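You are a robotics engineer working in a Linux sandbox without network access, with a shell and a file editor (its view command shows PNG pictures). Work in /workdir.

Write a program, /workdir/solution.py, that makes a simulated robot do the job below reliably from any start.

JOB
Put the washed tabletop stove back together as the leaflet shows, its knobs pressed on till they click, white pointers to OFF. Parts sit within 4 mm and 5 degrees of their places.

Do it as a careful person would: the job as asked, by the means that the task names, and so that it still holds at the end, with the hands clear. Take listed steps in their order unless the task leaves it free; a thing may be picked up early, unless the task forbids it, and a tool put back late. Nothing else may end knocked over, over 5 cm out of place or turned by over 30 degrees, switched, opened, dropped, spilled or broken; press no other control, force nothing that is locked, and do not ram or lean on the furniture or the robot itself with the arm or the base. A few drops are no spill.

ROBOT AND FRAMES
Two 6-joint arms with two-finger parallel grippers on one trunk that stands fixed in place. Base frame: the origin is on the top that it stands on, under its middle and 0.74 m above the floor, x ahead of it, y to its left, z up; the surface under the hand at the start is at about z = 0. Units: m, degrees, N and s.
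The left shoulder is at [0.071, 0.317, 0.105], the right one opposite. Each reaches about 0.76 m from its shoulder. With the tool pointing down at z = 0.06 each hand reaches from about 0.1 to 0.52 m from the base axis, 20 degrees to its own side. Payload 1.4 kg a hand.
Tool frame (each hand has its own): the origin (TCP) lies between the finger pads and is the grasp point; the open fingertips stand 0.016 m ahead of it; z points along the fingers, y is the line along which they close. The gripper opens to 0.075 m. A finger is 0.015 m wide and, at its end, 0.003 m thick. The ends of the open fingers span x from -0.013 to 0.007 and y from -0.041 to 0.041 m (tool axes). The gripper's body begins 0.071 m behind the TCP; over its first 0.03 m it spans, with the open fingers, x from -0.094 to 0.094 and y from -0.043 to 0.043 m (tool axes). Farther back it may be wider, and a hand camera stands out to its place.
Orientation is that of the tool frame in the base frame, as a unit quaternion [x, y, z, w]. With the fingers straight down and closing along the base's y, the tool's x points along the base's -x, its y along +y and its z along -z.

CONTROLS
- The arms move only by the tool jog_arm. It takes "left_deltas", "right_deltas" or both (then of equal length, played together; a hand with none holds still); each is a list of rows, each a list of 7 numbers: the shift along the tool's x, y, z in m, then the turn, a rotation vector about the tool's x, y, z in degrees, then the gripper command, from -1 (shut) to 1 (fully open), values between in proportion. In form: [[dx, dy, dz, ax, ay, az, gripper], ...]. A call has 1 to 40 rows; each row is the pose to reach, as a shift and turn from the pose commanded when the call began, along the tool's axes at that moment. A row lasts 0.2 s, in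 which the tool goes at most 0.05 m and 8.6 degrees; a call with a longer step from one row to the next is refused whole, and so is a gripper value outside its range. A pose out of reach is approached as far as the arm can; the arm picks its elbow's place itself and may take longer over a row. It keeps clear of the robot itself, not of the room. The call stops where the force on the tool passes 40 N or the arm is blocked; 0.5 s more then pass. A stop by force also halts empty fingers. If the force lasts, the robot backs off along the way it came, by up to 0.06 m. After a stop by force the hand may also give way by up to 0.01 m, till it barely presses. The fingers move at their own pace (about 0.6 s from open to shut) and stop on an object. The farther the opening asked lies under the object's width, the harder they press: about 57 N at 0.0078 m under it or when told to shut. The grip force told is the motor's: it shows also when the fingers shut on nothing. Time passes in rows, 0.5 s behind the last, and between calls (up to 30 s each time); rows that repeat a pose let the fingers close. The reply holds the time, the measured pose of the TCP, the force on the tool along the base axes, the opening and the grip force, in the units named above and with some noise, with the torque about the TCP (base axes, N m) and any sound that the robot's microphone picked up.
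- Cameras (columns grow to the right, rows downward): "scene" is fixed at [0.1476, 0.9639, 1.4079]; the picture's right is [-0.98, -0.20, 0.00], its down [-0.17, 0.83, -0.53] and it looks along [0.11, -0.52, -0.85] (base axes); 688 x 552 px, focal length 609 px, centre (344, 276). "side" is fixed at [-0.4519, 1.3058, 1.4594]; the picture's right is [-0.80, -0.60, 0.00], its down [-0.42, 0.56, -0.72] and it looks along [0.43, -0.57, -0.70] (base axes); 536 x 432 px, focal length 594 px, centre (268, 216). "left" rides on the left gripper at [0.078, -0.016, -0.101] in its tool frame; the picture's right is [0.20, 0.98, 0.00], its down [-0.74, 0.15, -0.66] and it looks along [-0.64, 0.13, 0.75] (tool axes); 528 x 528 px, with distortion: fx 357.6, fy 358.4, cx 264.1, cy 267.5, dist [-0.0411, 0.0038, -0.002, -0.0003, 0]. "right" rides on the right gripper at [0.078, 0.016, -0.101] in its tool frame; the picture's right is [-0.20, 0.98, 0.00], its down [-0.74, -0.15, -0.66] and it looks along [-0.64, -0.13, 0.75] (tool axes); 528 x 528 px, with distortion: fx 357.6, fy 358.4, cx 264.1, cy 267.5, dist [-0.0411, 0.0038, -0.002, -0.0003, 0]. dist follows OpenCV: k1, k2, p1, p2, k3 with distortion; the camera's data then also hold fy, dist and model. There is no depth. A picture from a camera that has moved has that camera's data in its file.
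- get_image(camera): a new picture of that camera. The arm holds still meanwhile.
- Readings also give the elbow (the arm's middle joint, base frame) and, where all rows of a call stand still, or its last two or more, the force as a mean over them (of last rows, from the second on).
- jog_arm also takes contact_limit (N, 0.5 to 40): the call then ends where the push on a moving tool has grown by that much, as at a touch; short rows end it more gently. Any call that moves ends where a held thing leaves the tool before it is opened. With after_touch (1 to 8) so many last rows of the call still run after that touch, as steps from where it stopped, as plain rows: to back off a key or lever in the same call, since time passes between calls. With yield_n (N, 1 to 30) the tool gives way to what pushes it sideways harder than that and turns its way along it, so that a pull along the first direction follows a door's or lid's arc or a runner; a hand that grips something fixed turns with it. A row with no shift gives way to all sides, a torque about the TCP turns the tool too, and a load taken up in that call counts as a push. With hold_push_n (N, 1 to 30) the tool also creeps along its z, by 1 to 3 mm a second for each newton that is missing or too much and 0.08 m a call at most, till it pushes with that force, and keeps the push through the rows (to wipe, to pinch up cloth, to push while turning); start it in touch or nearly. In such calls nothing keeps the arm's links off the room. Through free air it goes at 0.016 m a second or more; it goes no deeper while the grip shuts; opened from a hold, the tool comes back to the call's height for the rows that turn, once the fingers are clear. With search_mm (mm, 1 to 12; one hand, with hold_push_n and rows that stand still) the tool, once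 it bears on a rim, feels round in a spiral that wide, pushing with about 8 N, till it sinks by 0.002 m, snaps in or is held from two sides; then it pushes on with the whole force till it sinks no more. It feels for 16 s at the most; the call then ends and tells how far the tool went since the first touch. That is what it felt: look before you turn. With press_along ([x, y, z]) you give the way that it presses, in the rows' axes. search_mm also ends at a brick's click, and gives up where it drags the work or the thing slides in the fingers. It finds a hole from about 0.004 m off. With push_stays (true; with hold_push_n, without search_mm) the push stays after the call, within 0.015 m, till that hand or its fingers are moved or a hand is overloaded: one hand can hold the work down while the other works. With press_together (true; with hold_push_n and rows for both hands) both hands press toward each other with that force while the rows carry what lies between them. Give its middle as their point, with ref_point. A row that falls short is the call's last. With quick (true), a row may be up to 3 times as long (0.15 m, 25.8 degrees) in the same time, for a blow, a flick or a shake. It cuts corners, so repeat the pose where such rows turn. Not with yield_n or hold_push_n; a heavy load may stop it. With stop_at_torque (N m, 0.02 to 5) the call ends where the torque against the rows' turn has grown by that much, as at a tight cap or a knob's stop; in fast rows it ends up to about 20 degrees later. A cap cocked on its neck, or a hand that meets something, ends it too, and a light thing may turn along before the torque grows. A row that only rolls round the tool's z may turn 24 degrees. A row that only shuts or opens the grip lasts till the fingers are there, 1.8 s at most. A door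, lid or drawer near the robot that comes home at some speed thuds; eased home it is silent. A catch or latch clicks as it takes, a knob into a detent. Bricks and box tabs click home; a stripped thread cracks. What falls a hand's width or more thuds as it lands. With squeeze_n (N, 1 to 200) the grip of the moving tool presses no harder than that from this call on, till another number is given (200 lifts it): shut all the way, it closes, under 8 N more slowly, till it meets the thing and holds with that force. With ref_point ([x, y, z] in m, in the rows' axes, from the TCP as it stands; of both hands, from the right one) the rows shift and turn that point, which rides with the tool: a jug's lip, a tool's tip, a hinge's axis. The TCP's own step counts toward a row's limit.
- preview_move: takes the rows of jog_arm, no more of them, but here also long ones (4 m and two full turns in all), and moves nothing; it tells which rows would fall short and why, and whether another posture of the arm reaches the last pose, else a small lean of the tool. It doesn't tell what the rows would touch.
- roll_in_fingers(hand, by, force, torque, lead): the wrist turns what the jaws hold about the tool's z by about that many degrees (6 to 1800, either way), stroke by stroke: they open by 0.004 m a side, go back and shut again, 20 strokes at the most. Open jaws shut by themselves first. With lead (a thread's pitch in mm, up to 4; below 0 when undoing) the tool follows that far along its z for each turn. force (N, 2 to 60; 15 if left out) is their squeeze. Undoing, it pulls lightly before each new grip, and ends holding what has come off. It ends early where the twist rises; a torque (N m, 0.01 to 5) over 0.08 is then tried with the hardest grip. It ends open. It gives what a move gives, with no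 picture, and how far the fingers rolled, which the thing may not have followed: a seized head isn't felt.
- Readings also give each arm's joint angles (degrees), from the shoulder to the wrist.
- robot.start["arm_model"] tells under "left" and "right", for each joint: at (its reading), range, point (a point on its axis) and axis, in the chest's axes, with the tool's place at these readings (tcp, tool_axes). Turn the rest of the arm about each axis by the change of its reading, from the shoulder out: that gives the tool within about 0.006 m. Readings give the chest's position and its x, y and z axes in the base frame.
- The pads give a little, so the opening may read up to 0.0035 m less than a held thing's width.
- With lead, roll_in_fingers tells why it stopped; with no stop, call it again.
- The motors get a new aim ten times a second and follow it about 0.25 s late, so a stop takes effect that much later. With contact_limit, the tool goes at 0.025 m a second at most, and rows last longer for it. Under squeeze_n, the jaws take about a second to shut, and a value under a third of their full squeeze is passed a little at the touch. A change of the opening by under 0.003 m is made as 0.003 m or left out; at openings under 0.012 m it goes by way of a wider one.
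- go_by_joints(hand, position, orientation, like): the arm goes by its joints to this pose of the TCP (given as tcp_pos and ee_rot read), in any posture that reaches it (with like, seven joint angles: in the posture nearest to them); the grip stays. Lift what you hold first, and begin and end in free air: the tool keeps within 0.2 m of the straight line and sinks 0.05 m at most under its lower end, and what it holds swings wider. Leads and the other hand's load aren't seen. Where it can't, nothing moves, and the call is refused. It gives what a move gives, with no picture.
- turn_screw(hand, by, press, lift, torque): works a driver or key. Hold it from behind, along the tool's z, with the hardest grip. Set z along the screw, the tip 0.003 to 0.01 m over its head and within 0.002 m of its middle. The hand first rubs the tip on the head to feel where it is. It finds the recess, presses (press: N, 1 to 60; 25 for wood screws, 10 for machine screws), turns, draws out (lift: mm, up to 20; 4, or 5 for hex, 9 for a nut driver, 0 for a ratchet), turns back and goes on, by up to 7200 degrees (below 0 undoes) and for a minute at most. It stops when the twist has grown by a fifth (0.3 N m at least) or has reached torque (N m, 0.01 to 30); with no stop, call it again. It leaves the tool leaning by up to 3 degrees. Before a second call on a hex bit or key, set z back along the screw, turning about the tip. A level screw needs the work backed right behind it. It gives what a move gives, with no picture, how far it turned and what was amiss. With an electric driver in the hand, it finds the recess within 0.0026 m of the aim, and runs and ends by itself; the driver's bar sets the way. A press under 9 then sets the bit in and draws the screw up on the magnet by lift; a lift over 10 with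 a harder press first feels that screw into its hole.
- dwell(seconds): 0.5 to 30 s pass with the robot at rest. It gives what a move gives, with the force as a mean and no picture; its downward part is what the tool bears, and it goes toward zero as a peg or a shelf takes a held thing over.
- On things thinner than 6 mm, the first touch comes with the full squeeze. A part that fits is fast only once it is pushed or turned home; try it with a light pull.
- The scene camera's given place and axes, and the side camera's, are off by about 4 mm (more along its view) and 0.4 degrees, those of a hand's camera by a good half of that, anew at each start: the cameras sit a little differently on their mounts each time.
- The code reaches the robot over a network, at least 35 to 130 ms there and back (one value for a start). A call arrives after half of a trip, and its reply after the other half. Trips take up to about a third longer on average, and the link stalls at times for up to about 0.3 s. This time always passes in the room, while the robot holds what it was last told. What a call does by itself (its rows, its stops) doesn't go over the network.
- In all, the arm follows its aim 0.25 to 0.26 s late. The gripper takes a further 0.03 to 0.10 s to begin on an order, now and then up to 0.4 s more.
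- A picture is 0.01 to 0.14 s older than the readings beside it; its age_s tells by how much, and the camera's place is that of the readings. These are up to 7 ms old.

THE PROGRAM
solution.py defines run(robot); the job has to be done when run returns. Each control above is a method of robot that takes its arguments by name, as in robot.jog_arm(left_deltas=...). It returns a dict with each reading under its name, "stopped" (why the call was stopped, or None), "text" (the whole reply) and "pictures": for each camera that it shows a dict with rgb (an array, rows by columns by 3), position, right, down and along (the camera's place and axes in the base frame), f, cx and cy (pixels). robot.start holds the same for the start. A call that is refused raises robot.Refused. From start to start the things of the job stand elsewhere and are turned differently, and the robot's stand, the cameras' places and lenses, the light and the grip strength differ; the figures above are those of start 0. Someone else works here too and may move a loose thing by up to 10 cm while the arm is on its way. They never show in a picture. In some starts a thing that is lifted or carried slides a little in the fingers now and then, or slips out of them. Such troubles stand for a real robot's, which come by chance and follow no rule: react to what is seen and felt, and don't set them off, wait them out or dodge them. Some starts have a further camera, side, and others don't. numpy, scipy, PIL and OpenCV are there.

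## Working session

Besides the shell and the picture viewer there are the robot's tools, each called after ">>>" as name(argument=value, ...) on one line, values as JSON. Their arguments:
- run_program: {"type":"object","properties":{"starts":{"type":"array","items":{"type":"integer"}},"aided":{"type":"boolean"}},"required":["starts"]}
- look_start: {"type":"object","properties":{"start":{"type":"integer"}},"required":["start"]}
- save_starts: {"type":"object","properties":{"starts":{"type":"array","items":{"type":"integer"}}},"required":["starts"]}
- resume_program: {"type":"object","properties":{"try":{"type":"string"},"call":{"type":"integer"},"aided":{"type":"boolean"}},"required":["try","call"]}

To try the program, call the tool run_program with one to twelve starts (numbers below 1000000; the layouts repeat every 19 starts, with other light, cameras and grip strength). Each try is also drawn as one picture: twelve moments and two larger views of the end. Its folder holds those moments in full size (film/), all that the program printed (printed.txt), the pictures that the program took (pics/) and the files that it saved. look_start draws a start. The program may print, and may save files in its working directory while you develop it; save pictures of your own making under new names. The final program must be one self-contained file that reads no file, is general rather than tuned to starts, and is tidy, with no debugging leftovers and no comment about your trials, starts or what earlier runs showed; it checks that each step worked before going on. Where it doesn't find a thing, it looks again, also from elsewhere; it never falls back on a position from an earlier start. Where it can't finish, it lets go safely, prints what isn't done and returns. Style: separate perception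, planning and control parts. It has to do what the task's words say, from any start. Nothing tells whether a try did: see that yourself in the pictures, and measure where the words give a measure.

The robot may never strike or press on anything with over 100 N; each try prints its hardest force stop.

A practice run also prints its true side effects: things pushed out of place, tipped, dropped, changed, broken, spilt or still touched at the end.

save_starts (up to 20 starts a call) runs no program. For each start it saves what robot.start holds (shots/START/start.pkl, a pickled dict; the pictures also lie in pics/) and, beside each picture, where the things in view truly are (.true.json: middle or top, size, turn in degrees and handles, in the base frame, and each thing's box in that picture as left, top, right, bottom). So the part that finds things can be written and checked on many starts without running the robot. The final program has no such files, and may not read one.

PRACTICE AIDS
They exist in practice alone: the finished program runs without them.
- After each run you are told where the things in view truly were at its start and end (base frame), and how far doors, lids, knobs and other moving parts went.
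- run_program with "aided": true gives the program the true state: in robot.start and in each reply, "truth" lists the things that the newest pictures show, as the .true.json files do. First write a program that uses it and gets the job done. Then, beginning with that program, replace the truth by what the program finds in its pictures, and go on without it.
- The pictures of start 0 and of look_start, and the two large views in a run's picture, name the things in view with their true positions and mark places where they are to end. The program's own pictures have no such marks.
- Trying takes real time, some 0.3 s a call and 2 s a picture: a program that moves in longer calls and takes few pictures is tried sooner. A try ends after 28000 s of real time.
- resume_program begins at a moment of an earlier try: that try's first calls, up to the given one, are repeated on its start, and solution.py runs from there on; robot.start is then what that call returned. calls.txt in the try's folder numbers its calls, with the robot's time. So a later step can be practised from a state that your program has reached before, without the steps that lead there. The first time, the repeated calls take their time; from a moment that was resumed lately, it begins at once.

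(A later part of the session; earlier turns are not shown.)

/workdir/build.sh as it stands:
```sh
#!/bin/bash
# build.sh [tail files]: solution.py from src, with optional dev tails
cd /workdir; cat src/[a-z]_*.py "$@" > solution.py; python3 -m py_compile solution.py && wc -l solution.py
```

```bash
cd /workdir; ./build.sh dev.py tail4.py; rm -rf src_031; cp -r src src_031; cat dev.py tail4.py
```

```text
2887 solution.py


# ---------------------------------------------------------------- dev logging
import pickle as _pk, time as _tm, sys as _sys, traceback as _tb
class _Log:
    def __init__(s, r):
        s.r = r; s.start = r.start; s.Refused = r.Refused; s.f = open('log.pk', 'wb'); s.n = 0; s.truth = r.start.get('truth'); s.put('start', {}, r.start); s.clock = 0
    def put(s, name, kw, rep):
        d = dict(rep); d['pictures'] = {k: {**p, 'rgb': cv2.imencode('.png', p['rgb'])[1]} for k, p in rep.get('pictures', {}).items()}
        _pk.dump((name, kw, d), s.f); s.f.flush()
    def note(s, name, **kw): _pk.dump(('note', name, kw), s.f); s.f.flush()
    def __getattr__(s, name):
        def call(**kw):
            if _tm.process_time() > 1100: raise RuntimeError('dev cpu cap')
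            try: rep = getattr(s.r, name)(**kw)
            except s.r.Refused as e: print('REFUSED', name, str(e)[:200]); _pk.dump(('refused', kw, str(e)), s.f); raise
            s.n += 1; s.put(name, kw, rep); s.truth = rep.get('truth', s.truth); s.clock = rep.get('clock', s.clock)
            if rep.get('stopped'): print('  STOP', s.n, rep['stopped'])
            return rep
        return call
def _instrument(robot,job):
    w=job.shop; g=globals(); pic=w.picture; trk=g['track']; reh=Arm.rehearse; run_=Arm.run
    def picture(arm,*a,**k):
        v=pic(arm,*a,**k); v.n=robot.n; robot.note('view',frame=v.frame,arm=arm.name,width=arm.width,mount=w.model(arm).mount,tool=w.tool(arm),stove=w.stove,n=robot.n,tag=_sys._getframe(1).f_code.co_name,things=[(t.kind.name,t.frame,t.seat) for t in w.things]); return v
    def track(view,kind,frame,*a,**k):
        r=trk(view,kind,frame,*a,**k); robot.note('track',n=view.n,kind=kind.name,prior=frame,frame=r.frame,score=r.score,tag=_sys._getframe(1).f_code.co_name); return r
    def run(s,rows,**k):
        r=run_(s,rows,**k); robot.note('run',n=robot.n,arm=s.name,last=np.array(rows)[-1],q=s.q,tag=_sys._getframe(1).f_code.co_name); return r
    def rehearse(s,path,gate,tol,*a):
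        robot.note('rehearse',n=robot.n,arm=s.name,path=path,gate=gate,tol=tol); return reh(s,path,gate,tol,*a)
    w.picture=picture; g['track']=track; Arm.rehearse=rehearse; Arm.run=run
def show(f):
    return (to_vector(f) * ([1e3] * 3 + [1 / DEG] * 3)).round(1)
def run(robot):
    robot=_Log(robot); t0=_tm.process_time(); job=Assembly(robot); w=job.shop; np.set_printoptions(precision=1,suppress=True,linewidth=150)
    out=open('dev.txt','w'); real=print
    def pr(*a):
        real('%3d'%robot.n,*a,file=out,flush=True)
        if not str(a[0]).startswith(' '): real(robot.n,*a)
    globals()['print']=pr
    _instrument(robot,job)
    try:
        with going_on():
            job.prepare(); print(' lacking',[k.name for k in w.lacking(KINDS)],len(w.things))
            job.build(_STEPS)
        job.finish()
    except Exception: print(_tb.format_exc(limit=-3))
    print('cpu',round(_tm.process_time()-t0),'clock',robot.clock)
_STEPS=STEPS
```

>>> run_program(starts=[512,513,514,515,516,517,518,519,520,521,522,523])

```text
start 512: the program ran to its end; ended at 1653 s after 651 calls; force stops 0; side effects: none; picture: runs/031_start512/film.png
truly, at the start (base frame, m): green tabletop stove middle [0.327, 0.0, 0.04], turned -88.0 degrees; drip bowl middle [0.485, -0.381, 0.017], turned -141.0 degrees; large flame ring middle [0.465, 0.375, 0.019], turned -90.0 degrees; large flame cover middle [0.268, -0.393, 0.017], turned 55.0 degrees; pot support middle [0.34, 0.5, 0.033], turned -90.0 degrees; drip bowl middle [0.496, -0.568, 0.017], turned -161.0 degrees; small flame ring middle [0.558, 0.306, 0.019], turned -104.0 degrees; small flame cover middle [0.34, -0.594, 0.017], turned 74.0 degrees; pot support middle [0.349, 0.352, 0.033], turned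 175.0 degrees; drip bowl middle [0.206, -0.6, 0.017], turned -31.0 degrees; medium flame ring middle [0.465, 0.298, 0.019], turned -90.0 degrees; medium flame cover middle [0.342, -0.487, 0.017], turned 67.0 degrees; pot support middle [0.551, 0.525, 0.033], turned 152.0 degrees; wind guard middle [0.34, -0.29, 0.048], turned 4.0 degrees; red stove knob middle [0.175, 0.537, 0.018], turned -150.0 degrees; red stove knob middle [0.178, 0.437, 0.019], turned 105.0 degrees
truly, at the end (base frame, m): green tabletop stove middle [0.327, 0.0, 0.04], turned -88.0 degrees; drip bowl middle [0.343, -0.143, 0.062], turned -81.0 degrees; large flame ring middle [0.332, 0.146, 0.076], turned -127.0 degrees; large flame cover middle [0.332, 0.146, 0.085], turned 130.0 degrees; pot support middle [0.343, -0.144, 0.078], turned -178.0 degrees; drip bowl middle [0.337, 0.002, 0.062], turned -136.0 degrees; small flame ring middle [0.337, 0.001, 0.076], turned -152.0 degrees; small flame cover middle [0.336, 0.0, 0.085], turned 165.0 degrees; pot support middle [0.338, 0.001, 0.078], turned 92.0 degrees; drip bowl middle [0.333, 0.145, 0.062], turned 174.0 degrees; medium flame ring middle [0.343, -0.145, 0.076], turned -146.0 degrees; medium flame cover middle [0.342, -0.145, 0.085], turned 131.0 degrees; pot support middle [0.331, 0.145, 0.078], turned 92.0 degrees; wind guard middle [0.413, 0.004, 0.093], turned 92.0 degrees; red stove knob middle [0.242, -0.003, 0.071], turned -89.0 degrees; red stove knob middle [0.236, 0.142, 0.071], turned -89.0 degrees
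515 Setback: the fingers missed the knob
651 The stove is back together.
651 cpu 195 clock 1653.0

start 513: the program ran to its end; ended at 1854 s after 826 calls; force stops 0; side effects: none; picture: runs/031_start513/film.png
truly, at the start (base frame, m): green tabletop stove middle [0.32, 0.1, 0.04], turned -90.0 degrees; drip bowl middle [0.554, -0.3, 0.017], turned -91.0 degrees; large flame ring middle [0.47, 0.488, 0.019], turned -89.0 degrees; large flame cover middle [0.341, -0.281, 0.017], turned -92.0 degrees; pot support middle [0.342, 0.61, 0.033], turned -89.0 degrees; drip bowl middle [0.439, -0.482, 0.017], turned 80.0 degrees; small flame ring middle [0.559, 0.394, 0.019], turned 81.0 degrees; small flame cover middle [0.316, -0.391, 0.017], turned 162.0 degrees; pot support middle [0.346, 0.45, 0.033], turned -89.0 degrees; drip bowl middle [0.203, -0.478, 0.017], turned 87.0 degrees; medium flame ring middle [0.488, 0.378, 0.019], turned 156.0 degrees; medium flame cover middle [0.257, -0.288, 0.017], turned 9.0 degrees; pot support middle [0.536, 0.667, 0.031], turned -87.0 degrees; wind guard middle [0.388, -0.198, 0.048], turned -2.0 degrees; red stove knob middle [0.22, 0.461, 0.023], turned 124.0 degrees; red stove knob middle [0.147, 0.467, 0.013], turned -36.0 degrees
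truly, at the end (base frame, m): green tabletop stove middle [0.32, 0.1, 0.04], turned -90.0 degrees; drip bowl middle [0.33, -0.044, 0.062], turned 7.0 degrees; large flame ring middle [0.331, 0.245, 0.076], turned -119.0 degrees; large flame cover middle [0.331, 0.246, 0.085], turned 1.0 degrees; pot support middle [0.33, 0.1, 0.078], turned -180.0 degrees; drip bowl middle [0.331, 0.246, 0.062], turned -140.0 degrees; small flame ring middle [0.331, 0.099, 0.076], turned 42.0 degrees; small flame cover middle [0.331, 0.099, 0.085], turned -127.0 degrees; pot support middle [0.331, -0.044, 0.078], turned 180.0 degrees; drip bowl middle [0.33, 0.101, 0.062], turned 144.0 degrees; medium flame ring middle [0.332, -0.045, 0.076], turned 123.0 degrees; medium flame cover middle [0.331, -0.045, 0.085], turned 52.0 degrees; pot support middle [0.331, 0.244, 0.078], turned -180.0 degrees; wind guard middle [0.408, 0.101, 0.093], turned 90.0 degrees; red stove knob middle [0.235, -0.045, 0.071], turned -91.0 degrees; red stove knob middle [0.235, 0.1, 0.071], turned -90.0 degrees
602 Setback: the guard's second end missed its clip
650 Setback: the guard's second end missed its clip
826 The stove is back together.
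826 cpu 189 clock 1853.7

start 514: the program ran to its end; ended at 1861 s after 820 calls; force stops 0; side effects: none; picture: runs/031_start514/film.png
truly, at the start (base frame, m): green tabletop stove middle [0.31, 0.001, 0.04], turned -87.0 degrees; drip bowl middle [0.475, -0.402, 0.017], turned 78.0 degrees; large flame ring middle [0.455, 0.331, 0.019], turned 151.0 degrees; large flame cover middle [0.352, -0.371, 0.017], turned -90.0 degrees; pot support middle [0.34, 0.5, 0.033], turned -90.0 degrees; drip bowl middle [0.525, -0.611, 0.016], turned -103.0 degrees; small flame ring middle [0.557, 0.372, 0.019], turned 108.0 degrees; small flame cover middle [0.319, -0.468, 0.017], turned 0.0 degrees; pot support middle [0.337, 0.357, 0.033], turned 84.0 degrees; drip bowl middle [0.23, -0.583, 0.017], turned -100.0 degrees; medium flame ring middle [0.549, 0.255, 0.017], turned 38.0 degrees; medium flame cover middle [0.262, -0.352, 0.017], turned -90.0 degrees; pot support middle [0.522, 0.54, 0.033], turned -65.0 degrees; wind guard middle [0.396, -0.287, 0.048], turned 0.0 degrees; red stove knob middle [0.155, 0.402, 0.013], turned -71.0 degrees; red stove knob middle [0.178, 0.467, 0.019], turned 9.0 degrees
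truly, at the end (base frame, m): green tabletop stove middle [0.31, 0.001, 0.04], turned -87.0 degrees; drip bowl middle [0.321, 0.002, 0.062], turned 104.0 degrees; large flame ring middle [0.315, 0.146, 0.076], turned 119.0 degrees; large flame cover middle [0.315, 0.147, 0.085], turned -36.0 degrees; pot support middle [0.327, -0.142, 0.078], turned -177.0 degrees; drip bowl middle [0.327, -0.142, 0.062], turned -10.0 degrees; small flame ring middle [0.321, 0.001, 0.076], turned 58.0 degrees; small flame cover middle [0.322, 0.001, 0.085], turned 73.0 degrees; pot support middle [0.321, 0.001, 0.078], turned 2.0 degrees; drip bowl middle [0.314, 0.147, 0.062], turned 112.0 degrees; medium flame ring middle [0.328, -0.144, 0.076], turned -6.0 degrees; medium flame cover middle [0.328, -0.144, 0.085], turned 36.0 degrees; pot support middle [0.315, 0.146, 0.078], turned -178.0 degrees; wind guard middle [0.397, 0.006, 0.093], turned 92.0 degrees; red stove knob middle [0.219, 0.142, 0.071], turned -88.0 degrees; red stove knob middle [0.225, -0.003, 0.071], turned -88.0 degrees
509 Setback: the guard's second end missed its clip
534 Setback: the guard's first end missed its clip
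559 Setback: the guard's first end missed its clip
614 Setback: the guard's second end missed its clip
820 The stove is back together.
820 cpu 209 clock 1861.2

start 515: the program ran to its end; ended at 2873 s after 796 calls; force stops 1, the hardest at 42 N; side effects: none; picture: runs/031_start515/film.png
truly, at the start (base frame, m): green tabletop stove middle [0.323, 0.001, 0.04], turned -85.0 degrees; drip bowl middle [0.538, -0.412, 0.017], turned -178.0 degrees; large flame ring middle [0.451, 0.317, 0.019], turned 100.0 degrees; large flame cover middle [0.355, -0.426, 0.017], turned -27.0 degrees; pot support middle [0.375, 0.512, 0.033], turned -153.0 degrees; drip bowl middle [0.486, -0.548, 0.017], turned 65.0 degrees; small flame ring middle [0.535, 0.37, 0.019], turned -111.0 degrees; small flame cover middle [0.266, -0.411, 0.017], turned -180.0 degrees; pot support middle [0.34, 0.34, 0.033], turned -90.0 degrees; drip bowl middle [0.277, -0.598, 0.017], turned 21.0 degrees; medium flame ring middle [0.555, 0.277, 0.019], turned 47.0 degrees; pot support middle [0.581, 0.48, 0.031], turned 102.0 degrees; wind guard middle [0.39, -0.281, 0.048], turned 0.0 degrees; red stove knob middle [0.145, 0.322, 0.013], turned -162.0 degrees; red stove knob middle [0.205, 0.518, 0.023], turned -160.0 degrees; red stove knob middle [0.133, 0.482, 0.013], turned -175.0 degrees
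truly, at the end (base frame, m): green tabletop stove middle [0.323, 0.001, 0.04], turned -85.0 degrees; drip bowl middle [0.334, 0.0, 0.062], turned -97.0 degrees; large flame ring middle [0.322, 0.145, 0.076], turned 73.0 degrees; large flame cover middle [0.322, 0.146, 0.085], turned 49.0 degrees; pot support middle [0.336, -0.001, 0.078], turned 91.0 degrees; drip bowl middle [0.345, -0.142, 0.062], turned 150.0 degrees; small flame ring middle [0.333, 0.002, 0.076], turned -157.0 degrees; pot support middle [0.344, -0.143, 0.078], turned -175.0 degrees; drip bowl middle [0.323, 0.147, 0.062], turned 133.0 degrees; medium flame ring middle [0.345, -0.144, 0.076], turned 72.0 degrees; pot support middle [0.324, 0.146, 0.078], turned 4.0 degrees; wind guard middle [0.39, -0.281, 0.048], turned 0.0 degrees; red stove knob middle [0.145, 0.322, 0.013], turned -162.0 degrees; red stove knob middle [0.205, 0.518, 0.023], turned -160.0 degrees; red stove knob middle [0.133, 0.482, 0.013], turned -175.0 degrees; support board middle [0.38, 0.42, 0.005], turned -90.0 degrees
397 Setback: the pot support doesn't rest as it should
534 Setback: the left arm was held up: stopped in row 11 (left hand): the force on the tool passed its limit at 42 N (the readings are from after the stop); the commanded pose is now the measured one
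612 Setback: no pot support can be found
676 Setback: no pot support can be found
740 Setback: no pot support can be found
796 Traceback (most recent call last):
  File "solution.py", line 1869, in run
    stopped = self.play(poses[k:k + 40], **options)
  File "solution.py", line 1850, in play
    self.read(self.robot.jog_arm(**{self.name + "_deltas": rows.tolist()}, **options))
              ~~~~~~~~~~~~~~~~~~^^^^^^^^^^^^^^^^^^^^^^^^^^^^^^^^^^^^^^^^^^^^^^^^^^^^^
  File "solution.py", line 2852, in call
    if _tm.process_time() > 1100: raise RuntimeError('dev cpu cap')
                                  ^^^^^^^^^^^^^^^^^^^^^^^^^^^^^^^^^
RuntimeError: dev cpu cap

796 cpu 1100 clock 2872.9

start 516: the program ran to its end; ended at 2078 s after 844 calls; force stops 0; side effects: none; picture: runs/031_start516/film.png
truly, at the start (base frame, m): green tabletop stove middle [0.33, -0.195, 0.04], turned -86.0 degrees; drip bowl middle [0.569, -0.682, 0.017], turned 169.0 degrees; large flame ring middle [0.558, 0.059, 0.016], turned 12.0 degrees; large flame cover middle [0.358, -0.773, 0.017], turned 152.0 degrees; pot support middle [0.369, 0.323, 0.033], turned -178.0 degrees; drip bowl middle [0.481, -0.815, 0.015], turned -169.0 degrees; small flame ring middle [0.45, 0.157, 0.019], turned -179.0 degrees; small flame cover middle [0.362, -0.651, 0.017], turned -83.0 degrees; pot support middle [0.34, 0.14, 0.033], turned -90.0 degrees; drip bowl middle [0.214, -0.763, 0.017], turned -64.0 degrees; medium flame ring middle [0.465, 0.098, 0.019], turned -90.0 degrees; medium flame cover middle [0.256, -0.545, 0.017], turned -91.0 degrees; pot support middle [0.515, 0.279, 0.033], turned 86.0 degrees; wind guard middle [0.393, -0.484, 0.048], turned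 -1.0 degrees; red stove knob middle [0.221, 0.25, 0.023], turned -19.0 degrees; red stove knob middle [0.142, 0.166, 0.013], turned -14.0 degrees
truly, at the end (base frame, m): green tabletop stove middle [0.33, -0.195, 0.04], turned -86.0 degrees; drip bowl middle [0.342, -0.194, 0.062], turned -138.0 degrees; large flame ring middle [0.331, -0.051, 0.076], turned 14.0 degrees; large flame cover middle [0.332, -0.05, 0.085], turned -136.0 degrees; pot support middle [0.342, -0.196, 0.078], turned 94.0 degrees; drip bowl middle [0.352, -0.34, 0.062], turned -115.0 degrees; small flame ring middle [0.34, -0.195, 0.076], turned 95.0 degrees; small flame cover middle [0.34, -0.195, 0.085], turned -10.0 degrees; pot support middle [0.353, -0.342, 0.078], turned -176.0 degrees; drip bowl middle [0.33, -0.05, 0.062], turned 37.0 degrees; medium flame ring middle [0.35, -0.339, 0.076], turned 169.0 degrees; medium flame cover middle [0.35, -0.339, 0.085], turned -28.0 degrees; pot support middle [0.33, -0.05, 0.078], turned 4.0 degrees; wind guard middle [0.418, -0.189, 0.093], turned 94.0 degrees; red stove knob middle [0.255, -0.346, 0.071], turned -85.0 degrees; red stove knob middle [0.245, -0.201, 0.071], turned -85.0 degrees
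384 Setback: the large flame cover isn't under the hand
844 The stove is back together.
844 cpu 243 clock 2078.4

start 517: the program ran to its end; ended at 3163 s after 979 calls; force stops 2, the hardest at 41 N; side effects: none; picture: runs/031_start517/film.png
truly, at the start (base frame, m): green tabletop stove middle [0.317, 0.058, 0.04], turned -88.0 degrees; drip bowl middle [0.487, -0.345, 0.017], turned -76.0 degrees; large flame ring middle [0.464, 0.442, 0.019], turned -111.0 degrees; large flame cover middle [0.354, -0.3, 0.017], turned -90.0 degrees; pot support middle [0.34, 0.55, 0.033], turned -90.0 degrees; drip bowl middle [0.511, -0.514, 0.017], turned 2.0 degrees; small flame ring middle [0.557, 0.414, 0.019], turned 34.0 degrees; small flame cover middle [0.294, -0.35, 0.017], turned -90.0 degrees; pot support middle [0.34, 0.39, 0.033], turned -90.0 degrees; drip bowl middle [0.24, -0.476, 0.017], turned 123.0 degrees; medium flame ring middle [0.503, 0.313, 0.019], turned -34.0 degrees; medium flame cover middle [0.264, -0.28, 0.017], turned -90.0 degrees; pot support middle [0.529, 0.569, 0.033], turned -101.0 degrees; wind guard middle [0.399, -0.216, 0.048], turned 0.0 degrees; red stove knob middle [0.143, 0.486, 0.013], turned -137.0 degrees; red stove knob middle [0.244, 0.517, 0.023], turned 22.0 degrees
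truly, at the end (base frame, m): green tabletop stove middle [0.317, 0.058, 0.04], turned -88.0 degrees; drip bowl middle [0.333, -0.086, 0.062], turned -75.0 degrees; large flame ring middle [0.322, 0.203, 0.076], turned -149.0 degrees; large flame cover middle [0.321, 0.203, 0.085], turned 115.0 degrees; pot support middle [0.334, -0.087, 0.078], turned -178.0 degrees; drip bowl middle [0.327, 0.059, 0.062], turned 129.0 degrees; small flame ring middle [0.328, 0.059, 0.076], turned -7.0 degrees; small flame cover middle [0.327, 0.059, 0.085], turned 26.0 degrees; pot support middle [0.326, 0.062, 0.078], turned -118.0 degrees; drip bowl middle [0.322, 0.204, 0.062], turned -128.0 degrees; medium flame ring middle [0.334, -0.086, 0.076], turned -21.0 degrees; medium flame cover middle [0.334, -0.086, 0.085], turned 17.0 degrees; pot support middle [0.323, 0.203, 0.078], turned -178.0 degrees; wind guard middle [0.399, -0.216, 0.048], turned 0.0 degrees; red stove knob middle [0.143, 0.486, 0.013], turned -137.0 degrees; red stove knob middle [0.244, 0.517, 0.023], turned 23.0 degrees
121 Setback: the drip bowl isn't under the hand
170 Setback: the left arm was held up: stopped in row 5 (left hand): the held thing left the tool; the commanded pose is now the measured one
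327 Setback: the right arm was held up: stopped in row 7 (right hand): the held thing left the tool; the commanded pose is now the measured one
348 Setback: the right arm was held up: stopped in row 7 (right hand): the held thing left the tool; the commanded pose is now the measured one
475 Setback: the pot support doesn't rest as it should
617 Setback: the left arm was held up: stopped in row 18 (left hand): the arm was blocked; the commanded pose is now the measured one
621 Setback: the pot support can't be set down as it is held
624 Setback: the left arm was held up: stopped in row 12 (left hand): the force on the tool passed its limit at 40 N (the readings are from after the stop); the commanded pose is now the measured one
747 Setback: the pot support can't be set down as it is held
748 Setback: the pot support can't be set down as it is held
850 Setback: the left arm was held up: stopped in row 15 (left hand): the force on the tool passed its limit at 41 N (the readings are from after the stop); the commanded pose is now the measured one
930 Setback: no pot support can be found
979 Traceback (most recent call last):
  File "solution.py", line 1869, in run
    stopped = self.play(poses[k:k + 40], **options)
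  File "solution.py", line 1850, in play
    self.read(self.robot.jog_arm(**{self.name + "_deltas": rows.tolist()}, **options))
              ~~~~~~~~~~~~~~~~~~^^^^^^^^^^^^^^^^^^^^^^^^^^^^^^^^^^^^^^^^^^^^^^^^^^^^^
  File "solution.py", line 2852, in call
    if _tm.process_time() > 1100: raise RuntimeError('dev cpu cap')
                                  ^^^^^^^^^^^^^^^^^^^^^^^^^^^^^^^^^
RuntimeError: dev cpu cap

979 cpu 1103 clock 3162.6

start 518: the program ran to its end; ended at 2066 s after 872 calls; force stops 0; side effects: none; picture: runs/031_start518/film.png
truly, at the start (base frame, m): green tabletop stove middle [0.329, -0.1, 0.04], turned -86.0 degrees; drip bowl middle [0.537, -0.537, 0.017], turned 9.0 degrees; large flame ring middle [0.544, 0.266, 0.019], turned 109.0 degrees; large flame cover middle [0.387, -0.501, 0.017], turned -129.0 degrees; pot support middle [0.338, 0.456, 0.033], turned 95.0 degrees; drip bowl middle [0.49, -0.685, 0.017], turned 48.0 degrees; small flame ring middle [0.547, 0.148, 0.015], turned -137.0 degrees; small flame cover middle [0.357, -0.694, 0.017], turned 94.0 degrees; pot support middle [0.321, 0.242, 0.033], turned 175.0 degrees; drip bowl middle [0.224, -0.709, 0.017], turned -139.0 degrees; medium flame ring middle [0.465, 0.198, 0.019], turned -90.0 degrees; medium flame cover middle [0.26, -0.478, 0.017], turned -93.0 degrees; pot support middle [0.519, 0.468, 0.032], turned 172.0 degrees; wind guard middle [0.398, -0.42, 0.048], turned -3.0 degrees; red stove knob middle [0.26, 0.354, 0.023], turned 43.0 degrees; red stove knob middle [0.165, 0.229, 0.013], turned -89.0 degrees
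truly, at the end (base frame, m): green tabletop stove middle [0.329, -0.1, 0.04], turned -86.0 degrees; drip bowl middle [0.34, -0.098, 0.062], turned 103.0 degrees; large flame ring middle [0.33, 0.045, 0.076], turned 71.0 degrees; large flame cover middle [0.33, 0.045, 0.085], turned -75.0 degrees; pot support middle [0.339, -0.1, 0.078], turned 4.0 degrees; drip bowl middle [0.35, -0.243, 0.062], turned 169.0 degrees; small flame ring middle [0.339, -0.099, 0.076], turned -169.0 degrees; small flame cover middle [0.339, -0.1, 0.085], turned -34.0 degrees; pot support middle [0.35, -0.245, 0.078], turned 93.0 degrees; drip bowl middle [0.33, 0.045, 0.062], turned -4.0 degrees; medium flame ring middle [0.349, -0.244, 0.076], turned 172.0 degrees; medium flame cover middle [0.348, -0.243, 0.085], turned -17.0 degrees; pot support middle [0.331, 0.046, 0.078], turned 94.0 degrees; wind guard middle [0.417, -0.094, 0.093], turned 94.0 degrees; red stove knob middle [0.253, -0.25, 0.071], turned -85.0 degrees; red stove knob middle [0.244, -0.106, 0.071], turned -85.0 degrees
110 Setback: the right arm was held up: stopped in row 6 (right hand): the held thing left the tool; the commanded pose is now the measured one
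230 Setback: the small flame ring isn't under the hand
397 Setback: the left arm was held up: stopped in row 7 (left hand): the held thing left the tool; the commanded pose is now the measured one
601 Setback: the guard's second end missed its clip
872 The stove is back together.
872 cpu 228 clock 2065.8

start 519: the program ran to its end; ended at 1851 s after 757 calls; force stops 0; side effects: none; picture: runs/031_start519/film.png
truly, at the start (base frame, m): green tabletop stove middle [0.271, 0.092, 0.04], turned -88.0 degrees; drip bowl middle [0.529, -0.262, 0.016], turned -90.0 degrees; large flame ring middle [0.418, 0.483, 0.019], turned -89.0 degrees; large flame cover middle [0.27, -0.492, 0.017], turned -15.0 degrees; pot support middle [0.244, 0.642, 0.033], turned 159.0 degrees; drip bowl middle [0.478, -0.416, 0.017], turned 56.0 degrees; small flame ring middle [0.532, 0.5, 0.015], turned 129.0 degrees; small flame cover middle [0.269, -0.334, 0.017], turned 51.0 degrees; pot support middle [0.293, 0.447, 0.033], turned -89.0 degrees; drip bowl middle [0.143, -0.436, 0.017], turned 168.0 degrees; medium flame ring middle [0.419, 0.406, 0.019], turned -89.0 degrees; medium flame cover middle [0.258, -0.247, 0.017], turned -20.0 degrees; pot support middle [0.418, 0.643, 0.033], turned -5.0 degrees; wind guard middle [0.331, -0.188, 0.048], turned 1.0 degrees; red stove knob middle [0.125, 0.416, 0.013], turned 11.0 degrees; red stove knob middle [0.081, 0.473, 0.013], turned 104.0 degrees
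truly, at the end (base frame, m): green tabletop stove middle [0.271, 0.092, 0.04], turned -88.0 degrees; drip bowl middle [0.276, 0.238, 0.062], turned -42.0 degrees; large flame ring middle [0.277, 0.236, 0.076], turned -132.0 degrees; large flame cover middle [0.276, 0.237, 0.085], turned 135.0 degrees; pot support middle [0.282, 0.092, 0.078], turned 92.0 degrees; drip bowl middle [0.287, -0.052, 0.062], turned 86.0 degrees; small flame ring middle [0.282, 0.092, 0.076], turned 69.0 degrees; small flame cover middle [0.281, 0.091, 0.085], turned 115.0 degrees; pot support middle [0.287, -0.053, 0.078], turned -178.0 degrees; drip bowl middle [0.282, 0.093, 0.062], turned 55.0 degrees; medium flame ring middle [0.288, -0.054, 0.076], turned 180.0 degrees; medium flame cover middle [0.287, -0.054, 0.085], turned 94.0 degrees; pot support middle [0.276, 0.236, 0.078], turned -88.0 degrees; wind guard middle [0.358, 0.096, 0.093], turned 92.0 degrees; red stove knob middle [0.186, 0.088, 0.071], turned -88.0 degrees; red stove knob middle [0.181, 0.233, 0.071], turned -89.0 degrees
114 Setback: the drip bowl isn't under the hand
155 Setback: the drip bowl isn't where it was
235 Setback: the small flame ring isn't under the hand
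757 The stove is back together.
757 cpu 281 clock 1850.8

start 520: the program ran to its end; ended at 1566 s after 682 calls; force stops 0; side effects: none; picture: runs/031_start520/film.png
truly, at the start (base frame, m): green tabletop stove middle [0.32, 0.1, 0.04], turned -90.0 degrees; drip bowl middle [0.553, -0.271, 0.017], turned -96.0 degrees; large flame ring middle [0.473, 0.477, 0.019], turned -90.0 degrees; large flame cover middle [0.336, -0.239, 0.017], turned -179.0 degrees; pot support middle [0.373, 0.639, 0.033], turned -5.0 degrees; drip bowl middle [0.516, -0.451, 0.017], turned -107.0 degrees; small flame ring middle [0.545, 0.4, 0.019], turned 82.0 degrees; small flame cover middle [0.28, -0.312, 0.017], turned -91.0 degrees; pot support middle [0.368, 0.418, 0.033], turned -87.0 degrees; drip bowl middle [0.238, -0.505, 0.015], turned -129.0 degrees; medium flame ring middle [0.473, 0.4, 0.019], turned -90.0 degrees; medium flame cover middle [0.354, -0.34, 0.017], turned -68.0 degrees; pot support middle [0.543, 0.608, 0.033], turned -69.0 degrees; wind guard middle [0.388, -0.18, 0.048], turned -1.0 degrees; red stove knob middle [0.226, 0.488, 0.023], turned -94.0 degrees; red stove knob middle [0.147, 0.494, 0.013], turned 97.0 degrees
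truly, at the end (base frame, m): green tabletop stove middle [0.32, 0.1, 0.04], turned -90.0 degrees; drip bowl middle [0.33, 0.1, 0.062], turned -57.0 degrees; large flame ring middle [0.331, 0.245, 0.076], turned -120.0 degrees; large flame cover middle [0.33, 0.245, 0.085], turned 5.0 degrees; pot support middle [0.33, 0.1, 0.078], turned -90.0 degrees; drip bowl middle [0.332, 0.245, 0.062], turned 37.0 degrees; small flame ring middle [0.331, 0.099, 0.076], turned 32.0 degrees; small flame cover middle [0.331, 0.099, 0.085], turned -40.0 degrees; pot support middle [0.331, -0.046, 0.078], turned 180.0 degrees; drip bowl middle [0.332, -0.046, 0.062], turned -16.0 degrees; medium flame ring middle [0.331, -0.046, 0.076], turned -168.0 degrees; medium flame cover middle [0.33, -0.046, 0.085], turned -67.0 degrees; pot support middle [0.331, 0.244, 0.078], turned 180.0 degrees; wind guard middle [0.407, 0.101, 0.093], turned 90.0 degrees; red stove knob middle [0.235, -0.045, 0.071], turned -91.0 degrees; red stove knob middle [0.235, 0.245, 0.071], turned -91.0 degrees
261 Setback: the large flame cover isn't under the hand
364 Setback: the right arm was held up: stopped in row 6 (right hand): the held thing left the tool; the commanded pose is now the measured one
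682 The stove is back together.
682 cpu 158 clock 1565.8

start 521: the program ran to its end; ended at 1952 s after 795 calls; force stops 0; side effects: none; picture: runs/031_start521/film.png
truly, at the start (base frame, m): green tabletop stove middle [0.316, 0.103, 0.04], turned -88.0 degrees; drip bowl middle [0.465, -0.37, 0.017], turned -90.0 degrees; large flame ring middle [0.465, 0.475, 0.019], turned -90.0 degrees; large flame cover middle [0.354, -0.255, 0.017], turned 9.0 degrees; pot support middle [0.333, 0.67, 0.033], turned 91.0 degrees; drip bowl middle [0.496, -0.518, 0.017], turned -174.0 degrees; small flame ring middle [0.554, 0.366, 0.019], turned -6.0 degrees; small flame cover middle [0.265, -0.333, 0.017], turned -135.0 degrees; pot support middle [0.34, 0.44, 0.033], turned -90.0 degrees; drip bowl middle [0.222, -0.459, 0.017], turned 20.0 degrees; medium flame ring middle [0.575, 0.475, 0.017], turned -110.0 degrees; medium flame cover middle [0.259, -0.264, 0.017], turned -89.0 degrees; pot support middle [0.54, 0.644, 0.032], turned -60.0 degrees; wind guard middle [0.393, -0.199, 0.048], turned 1.0 degrees; red stove knob middle [0.181, 0.578, 0.019], turned -36.0 degrees; red stove knob middle [0.137, 0.515, 0.013], turned -124.0 degrees
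truly, at the end (base frame, m): green tabletop stove middle [0.316, 0.103, 0.04], turned -88.0 degrees; drip bowl middle [0.327, 0.105, 0.062], turned -24.0 degrees; large flame ring middle [0.322, 0.249, 0.076], turned -119.0 degrees; large flame cover middle [0.322, 0.25, 0.085], turned -170.0 degrees; pot support middle [0.327, 0.104, 0.078], turned 2.0 degrees; drip bowl middle [0.323, 0.249, 0.062], turned -58.0 degrees; small flame ring middle [0.327, 0.104, 0.076], turned -74.0 degrees; small flame cover middle [0.326, 0.104, 0.085], turned -53.0 degrees; pot support middle [0.333, -0.041, 0.078], turned -178.0 degrees; drip bowl middle [0.332, -0.04, 0.062], turned 142.0 degrees; medium flame ring middle [0.332, -0.041, 0.076], turned -160.0 degrees; medium flame cover middle [0.332, -0.042, 0.085], turned 19.0 degrees; pot support middle [0.324, 0.248, 0.078], turned -178.0 degrees; wind guard middle [0.404, 0.108, 0.093], turned 92.0 degrees; red stove knob middle [0.226, 0.245, 0.071], turned -89.0 degrees; red stove knob middle [0.231, 0.1, 0.071], turned -88.0 degrees
129 Setback: the drip bowl isn't under the hand
348 Setback: the large flame cover isn't where it was
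795 The stove is back together.
795 cpu 328 clock 1951.7

start 522: the program ran to its end; ended at 1579 s after 651 calls; force stops 0; side effects: none; picture: runs/031_start522/film.png
truly, at the start (base frame, m): green tabletop stove middle [0.27, 0.05, 0.04], turned -90.0 degrees; drip bowl middle [0.486, -0.31, 0.017], turned 140.0 degrees; large flame ring middle [0.491, 0.318, 0.019], turned 29.0 degrees; large flame cover middle [0.336, -0.291, 0.017], turned -116.0 degrees; pot support middle [0.237, 0.584, 0.033], turned 135.0 degrees; drip bowl middle [0.407, -0.542, 0.016], turned -143.0 degrees; small flame ring middle [0.531, 0.415, 0.015], turned 89.0 degrees; small flame cover middle [0.243, -0.355, 0.017], turned -89.0 degrees; pot support middle [0.274, 0.357, 0.033], turned 87.0 degrees; drip bowl middle [0.218, -0.476, 0.017], turned -149.0 degrees; medium flame ring middle [0.397, 0.436, 0.019], turned -55.0 degrees; pot support middle [0.485, 0.601, 0.031], turned -16.0 degrees; wind guard middle [0.346, -0.219, 0.048], turned 1.0 degrees; red stove knob middle [0.113, 0.519, 0.013], turned -83.0 degrees; red stove knob middle [0.115, 0.444, 0.013], turned -65.0 degrees; red stove knob middle [0.167, 0.389, 0.023], turned 20.0 degrees
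truly, at the end (base frame, m): green tabletop stove middle [0.27, 0.05, 0.04], turned -90.0 degrees; drip bowl middle [0.28, -0.094, 0.062], turned 177.0 degrees; large flame ring middle [0.281, 0.195, 0.076], turned -50.0 degrees; large flame cover middle [0.281, 0.195, 0.085], turned -106.0 degrees; pot support middle [0.282, 0.051, 0.078], turned 0.0 degrees; drip bowl middle [0.281, 0.196, 0.062], turned -20.0 degrees; small flame ring middle [0.281, 0.05, 0.076], turned 39.0 degrees; small flame cover middle [0.281, 0.05, 0.085], turned -48.0 degrees; pot support middle [0.281, -0.096, 0.078], turned 0.0 degrees; drip bowl middle [0.28, 0.051, 0.062], turned -26.0 degrees; medium flame ring middle [0.281, -0.095, 0.076], turned -146.0 degrees; pot support middle [0.281, 0.194, 0.078], turned -90.0 degrees; wind guard middle [0.358, 0.051, 0.093], turned 90.0 degrees; red stove knob middle [0.185, 0.195, 0.071], turned -91.0 degrees; red stove knob middle [0.185, 0.05, 0.071], turned -90.0 degrees; red stove knob middle [0.185, -0.095, 0.071], turned -91.0 degrees
74 Setback: the drip bowl isn't where it was
106 Setback: the drip bowl isn't under the hand
488 Setback: the guard's second end missed its clip
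651 The stove is back together.
651 cpu 242 clock 1578.8

start 523: the program ran to its end; ended at 1841 s after 753 calls; force stops 0; side effects: none; picture: runs/031_start523/film.png
truly, at the start (base frame, m): green tabletop stove middle [0.313, 0.097, 0.04], turned -89.0 degrees; drip bowl middle [0.523, -0.266, 0.017], turned -1.0 degrees; large flame ring middle [0.499, 0.516, 0.019], turned 17.0 degrees; large flame cover middle [0.352, -0.278, 0.017], turned -90.0 degrees; pot support middle [0.34, 0.6, 0.033], turned -90.0 degrees; drip bowl middle [0.533, -0.445, 0.017], turned 58.0 degrees; small flame ring middle [0.58, 0.499, 0.015], turned -130.0 degrees; small flame cover middle [0.292, -0.328, 0.017], turned -90.0 degrees; pot support middle [0.34, 0.44, 0.033], turned -90.0 degrees; drip bowl middle [0.351, -0.473, 0.017], turned -139.0 degrees; medium flame ring middle [0.464, 0.389, 0.019], turned -116.0 degrees; medium flame cover middle [0.262, -0.258, 0.017], turned -90.0 degrees; pot support middle [0.512, 0.664, 0.033], turned 177.0 degrees; wind guard middle [0.396, -0.194, 0.048], turned 0.0 degrees; red stove knob middle [0.167, 0.51, 0.013], turned 64.0 degrees; red stove knob middle [0.136, 0.454, 0.013], turned -68.0 degrees
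truly, at the end (base frame, m): green tabletop stove middle [0.313, 0.097, 0.04], turned -89.0 degrees; drip bowl middle [0.325, -0.047, 0.062], turned 10.0 degrees; large flame ring middle [0.321, 0.241, 0.076], turned -22.0 degrees; large flame cover middle [0.321, 0.242, 0.085], turned 142.0 degrees; pot support middle [0.323, 0.096, 0.078], turned -179.0 degrees; drip bowl middle [0.322, 0.098, 0.062], turned 119.0 degrees; small flame ring middle [0.324, 0.098, 0.076], turned 163.0 degrees; small flame cover middle [0.324, 0.098, 0.085], turned -29.0 degrees; pot support middle [0.326, -0.048, 0.078], turned -179.0 degrees; drip bowl middle [0.32, 0.242, 0.062], turned -100.0 degrees; medium flame ring middle [0.326, -0.048, 0.076], turned -176.0 degrees; medium flame cover middle [0.326, -0.048, 0.085], turned 13.0 degrees; pot support middle [0.32, 0.241, 0.078], turned 90.0 degrees; wind guard middle [0.4, 0.1, 0.093], turned 91.0 degrees; red stove knob middle [0.225, 0.24, 0.071], turned -90.0 degrees; red stove knob middle [0.228, 0.095, 0.071], turned -89.0 degrees
176 Setback: the drip bowl isn't under the hand
248 Setback: the fingers didn't get down to the small flame ring
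753 The stove is back together.
753 cpu 184 clock 1840.6
```

```bash
cd /workdir; awk '$1>=370 && $1<=620' runs/031_start515/dev.txt | cut -c1-190 | head -120
```

```text
370    under 0.71 [ 1.1  0.4  0.5  0.1  0.  -0. ]
370  > pot support 1 left final cost 0.3 lean 8 
374    reach [ 0.3  0.2 -1.3]
376    width 0.0059
378    hold 0.63 [0.5 0.8 0.2 0.1 0.2 0.1]
380    hold 0.66 [ 0.1 -0.7  0.4 -0.7  0.4  0.1]
380    seat [-0.6 -1.7  0.2] None
389    down [-1.8 -0.2  0.7 -0.1  0.2 -0.2]
389    down [-1.8 -0.2  0.7 -0.1  0.2 -0.2]
393    rests 0.74 [-3.3  0.1 -0.6 -0.4  0.8 -0.1]
395    rests 0.73 [-3.3  0.4 -0.7 -0.1  0.4 -0.2]
397    rests 0.67 [-3.4 -0.4 -0.1 -0.4 -0.3 -0.2]
397 Setback: the pot support doesn't rest as it should
471    under 0.5 [-2.4 -0.5  1.2 -0.1 -0.4  0. ]
471  > pot support 1 left final cost 5.2 lean 36 
481    reach [1.7 1.3 3.4]
483    width 0.0059
485    hold 0.64 [ 1.5 -1.4  1.  -0.   0.2  0.4]
487    hold 0.73 [-0.3 -0.3  0.2 -0.1  0.  -0.2]
487    seat [-0.4 -0.5  0.4] None
496    down [ 17.8 -24.   39.3  -6.8  -5.5   0.2]
497    feel None None
498    down [ 18.  -24.   48.3  -0.3   0.   -1.9]
501    hold 0.71 [-4.6  5.5 -7.7  6.6  6.6 -0.2]
503    hold 0.72 [-0.4 -0.1  0.1  0.1  0.   0.1]
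503    seat [-0.2  0.  -0.1] None
512    down [ 13.7 -20.7  35.2  -6.   -4.4  -0.3]
513    feel None None
514    down [ 17.8 -13.4  44.   -2.4  -1.1  -0.4]
517    hold 0.75 [ 1.8 -1.   3.6 -1.8 -2.2  0.3]
517    seat [ 0.4 -0.3  0.5] None
526    down [ 19.  -22.2  38.5  -6.5  -5.4   0.8]
527    feel None None
528    down [ 32.2 -19.3  45.6   2.    0.2   3.8]
531    hold 0.67 [-4.5  3.7 -6.8  5.8  6.2  0.2]
533    hold 0.71 [-0.1  0.2 -0.  -0.  -0.  -0.2]
533    seat [-0.   0.4 -0.2] None
534   STOP 534 stopped in row 11 (left hand): the force on the tool passed its limit at 42 N (the readings are from after the stop); the commanded pose is now the measured one
534 Setback: the left arm was held up: stopped in row 11 (left hand): the force on the tool passed its limit at 42 N (the readings are from after the stop); the commanded pose is now the mea
538    hold 0.72 [ 0.4 -0.3  1.4 -0.9 -0.7 -0.1]
538    seat [ 0.  -0.2 -0.2] None
547    down [ 2.1 -1.3  0.3 -0.2 -0.2  0.1]
547    down [ 2.1 -1.3  0.3 -0.2 -0.2  0.1]
612 Setback: no pot support can be found
612    inspect
615    rests 0.78 [-2.4 -0.6  0.5  0.1 -0.1  0.1]
615    rests 0.75 [-2.5  0.5  0.7  0.1  0.1  0.2]
615    rests 0.91 [-1.6  1.5  0.3  0.4  0.6 -0. ]
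618    rests 0.66 [-0.8 -0.6 -0.2  0.1  0.3 -0. ]
```

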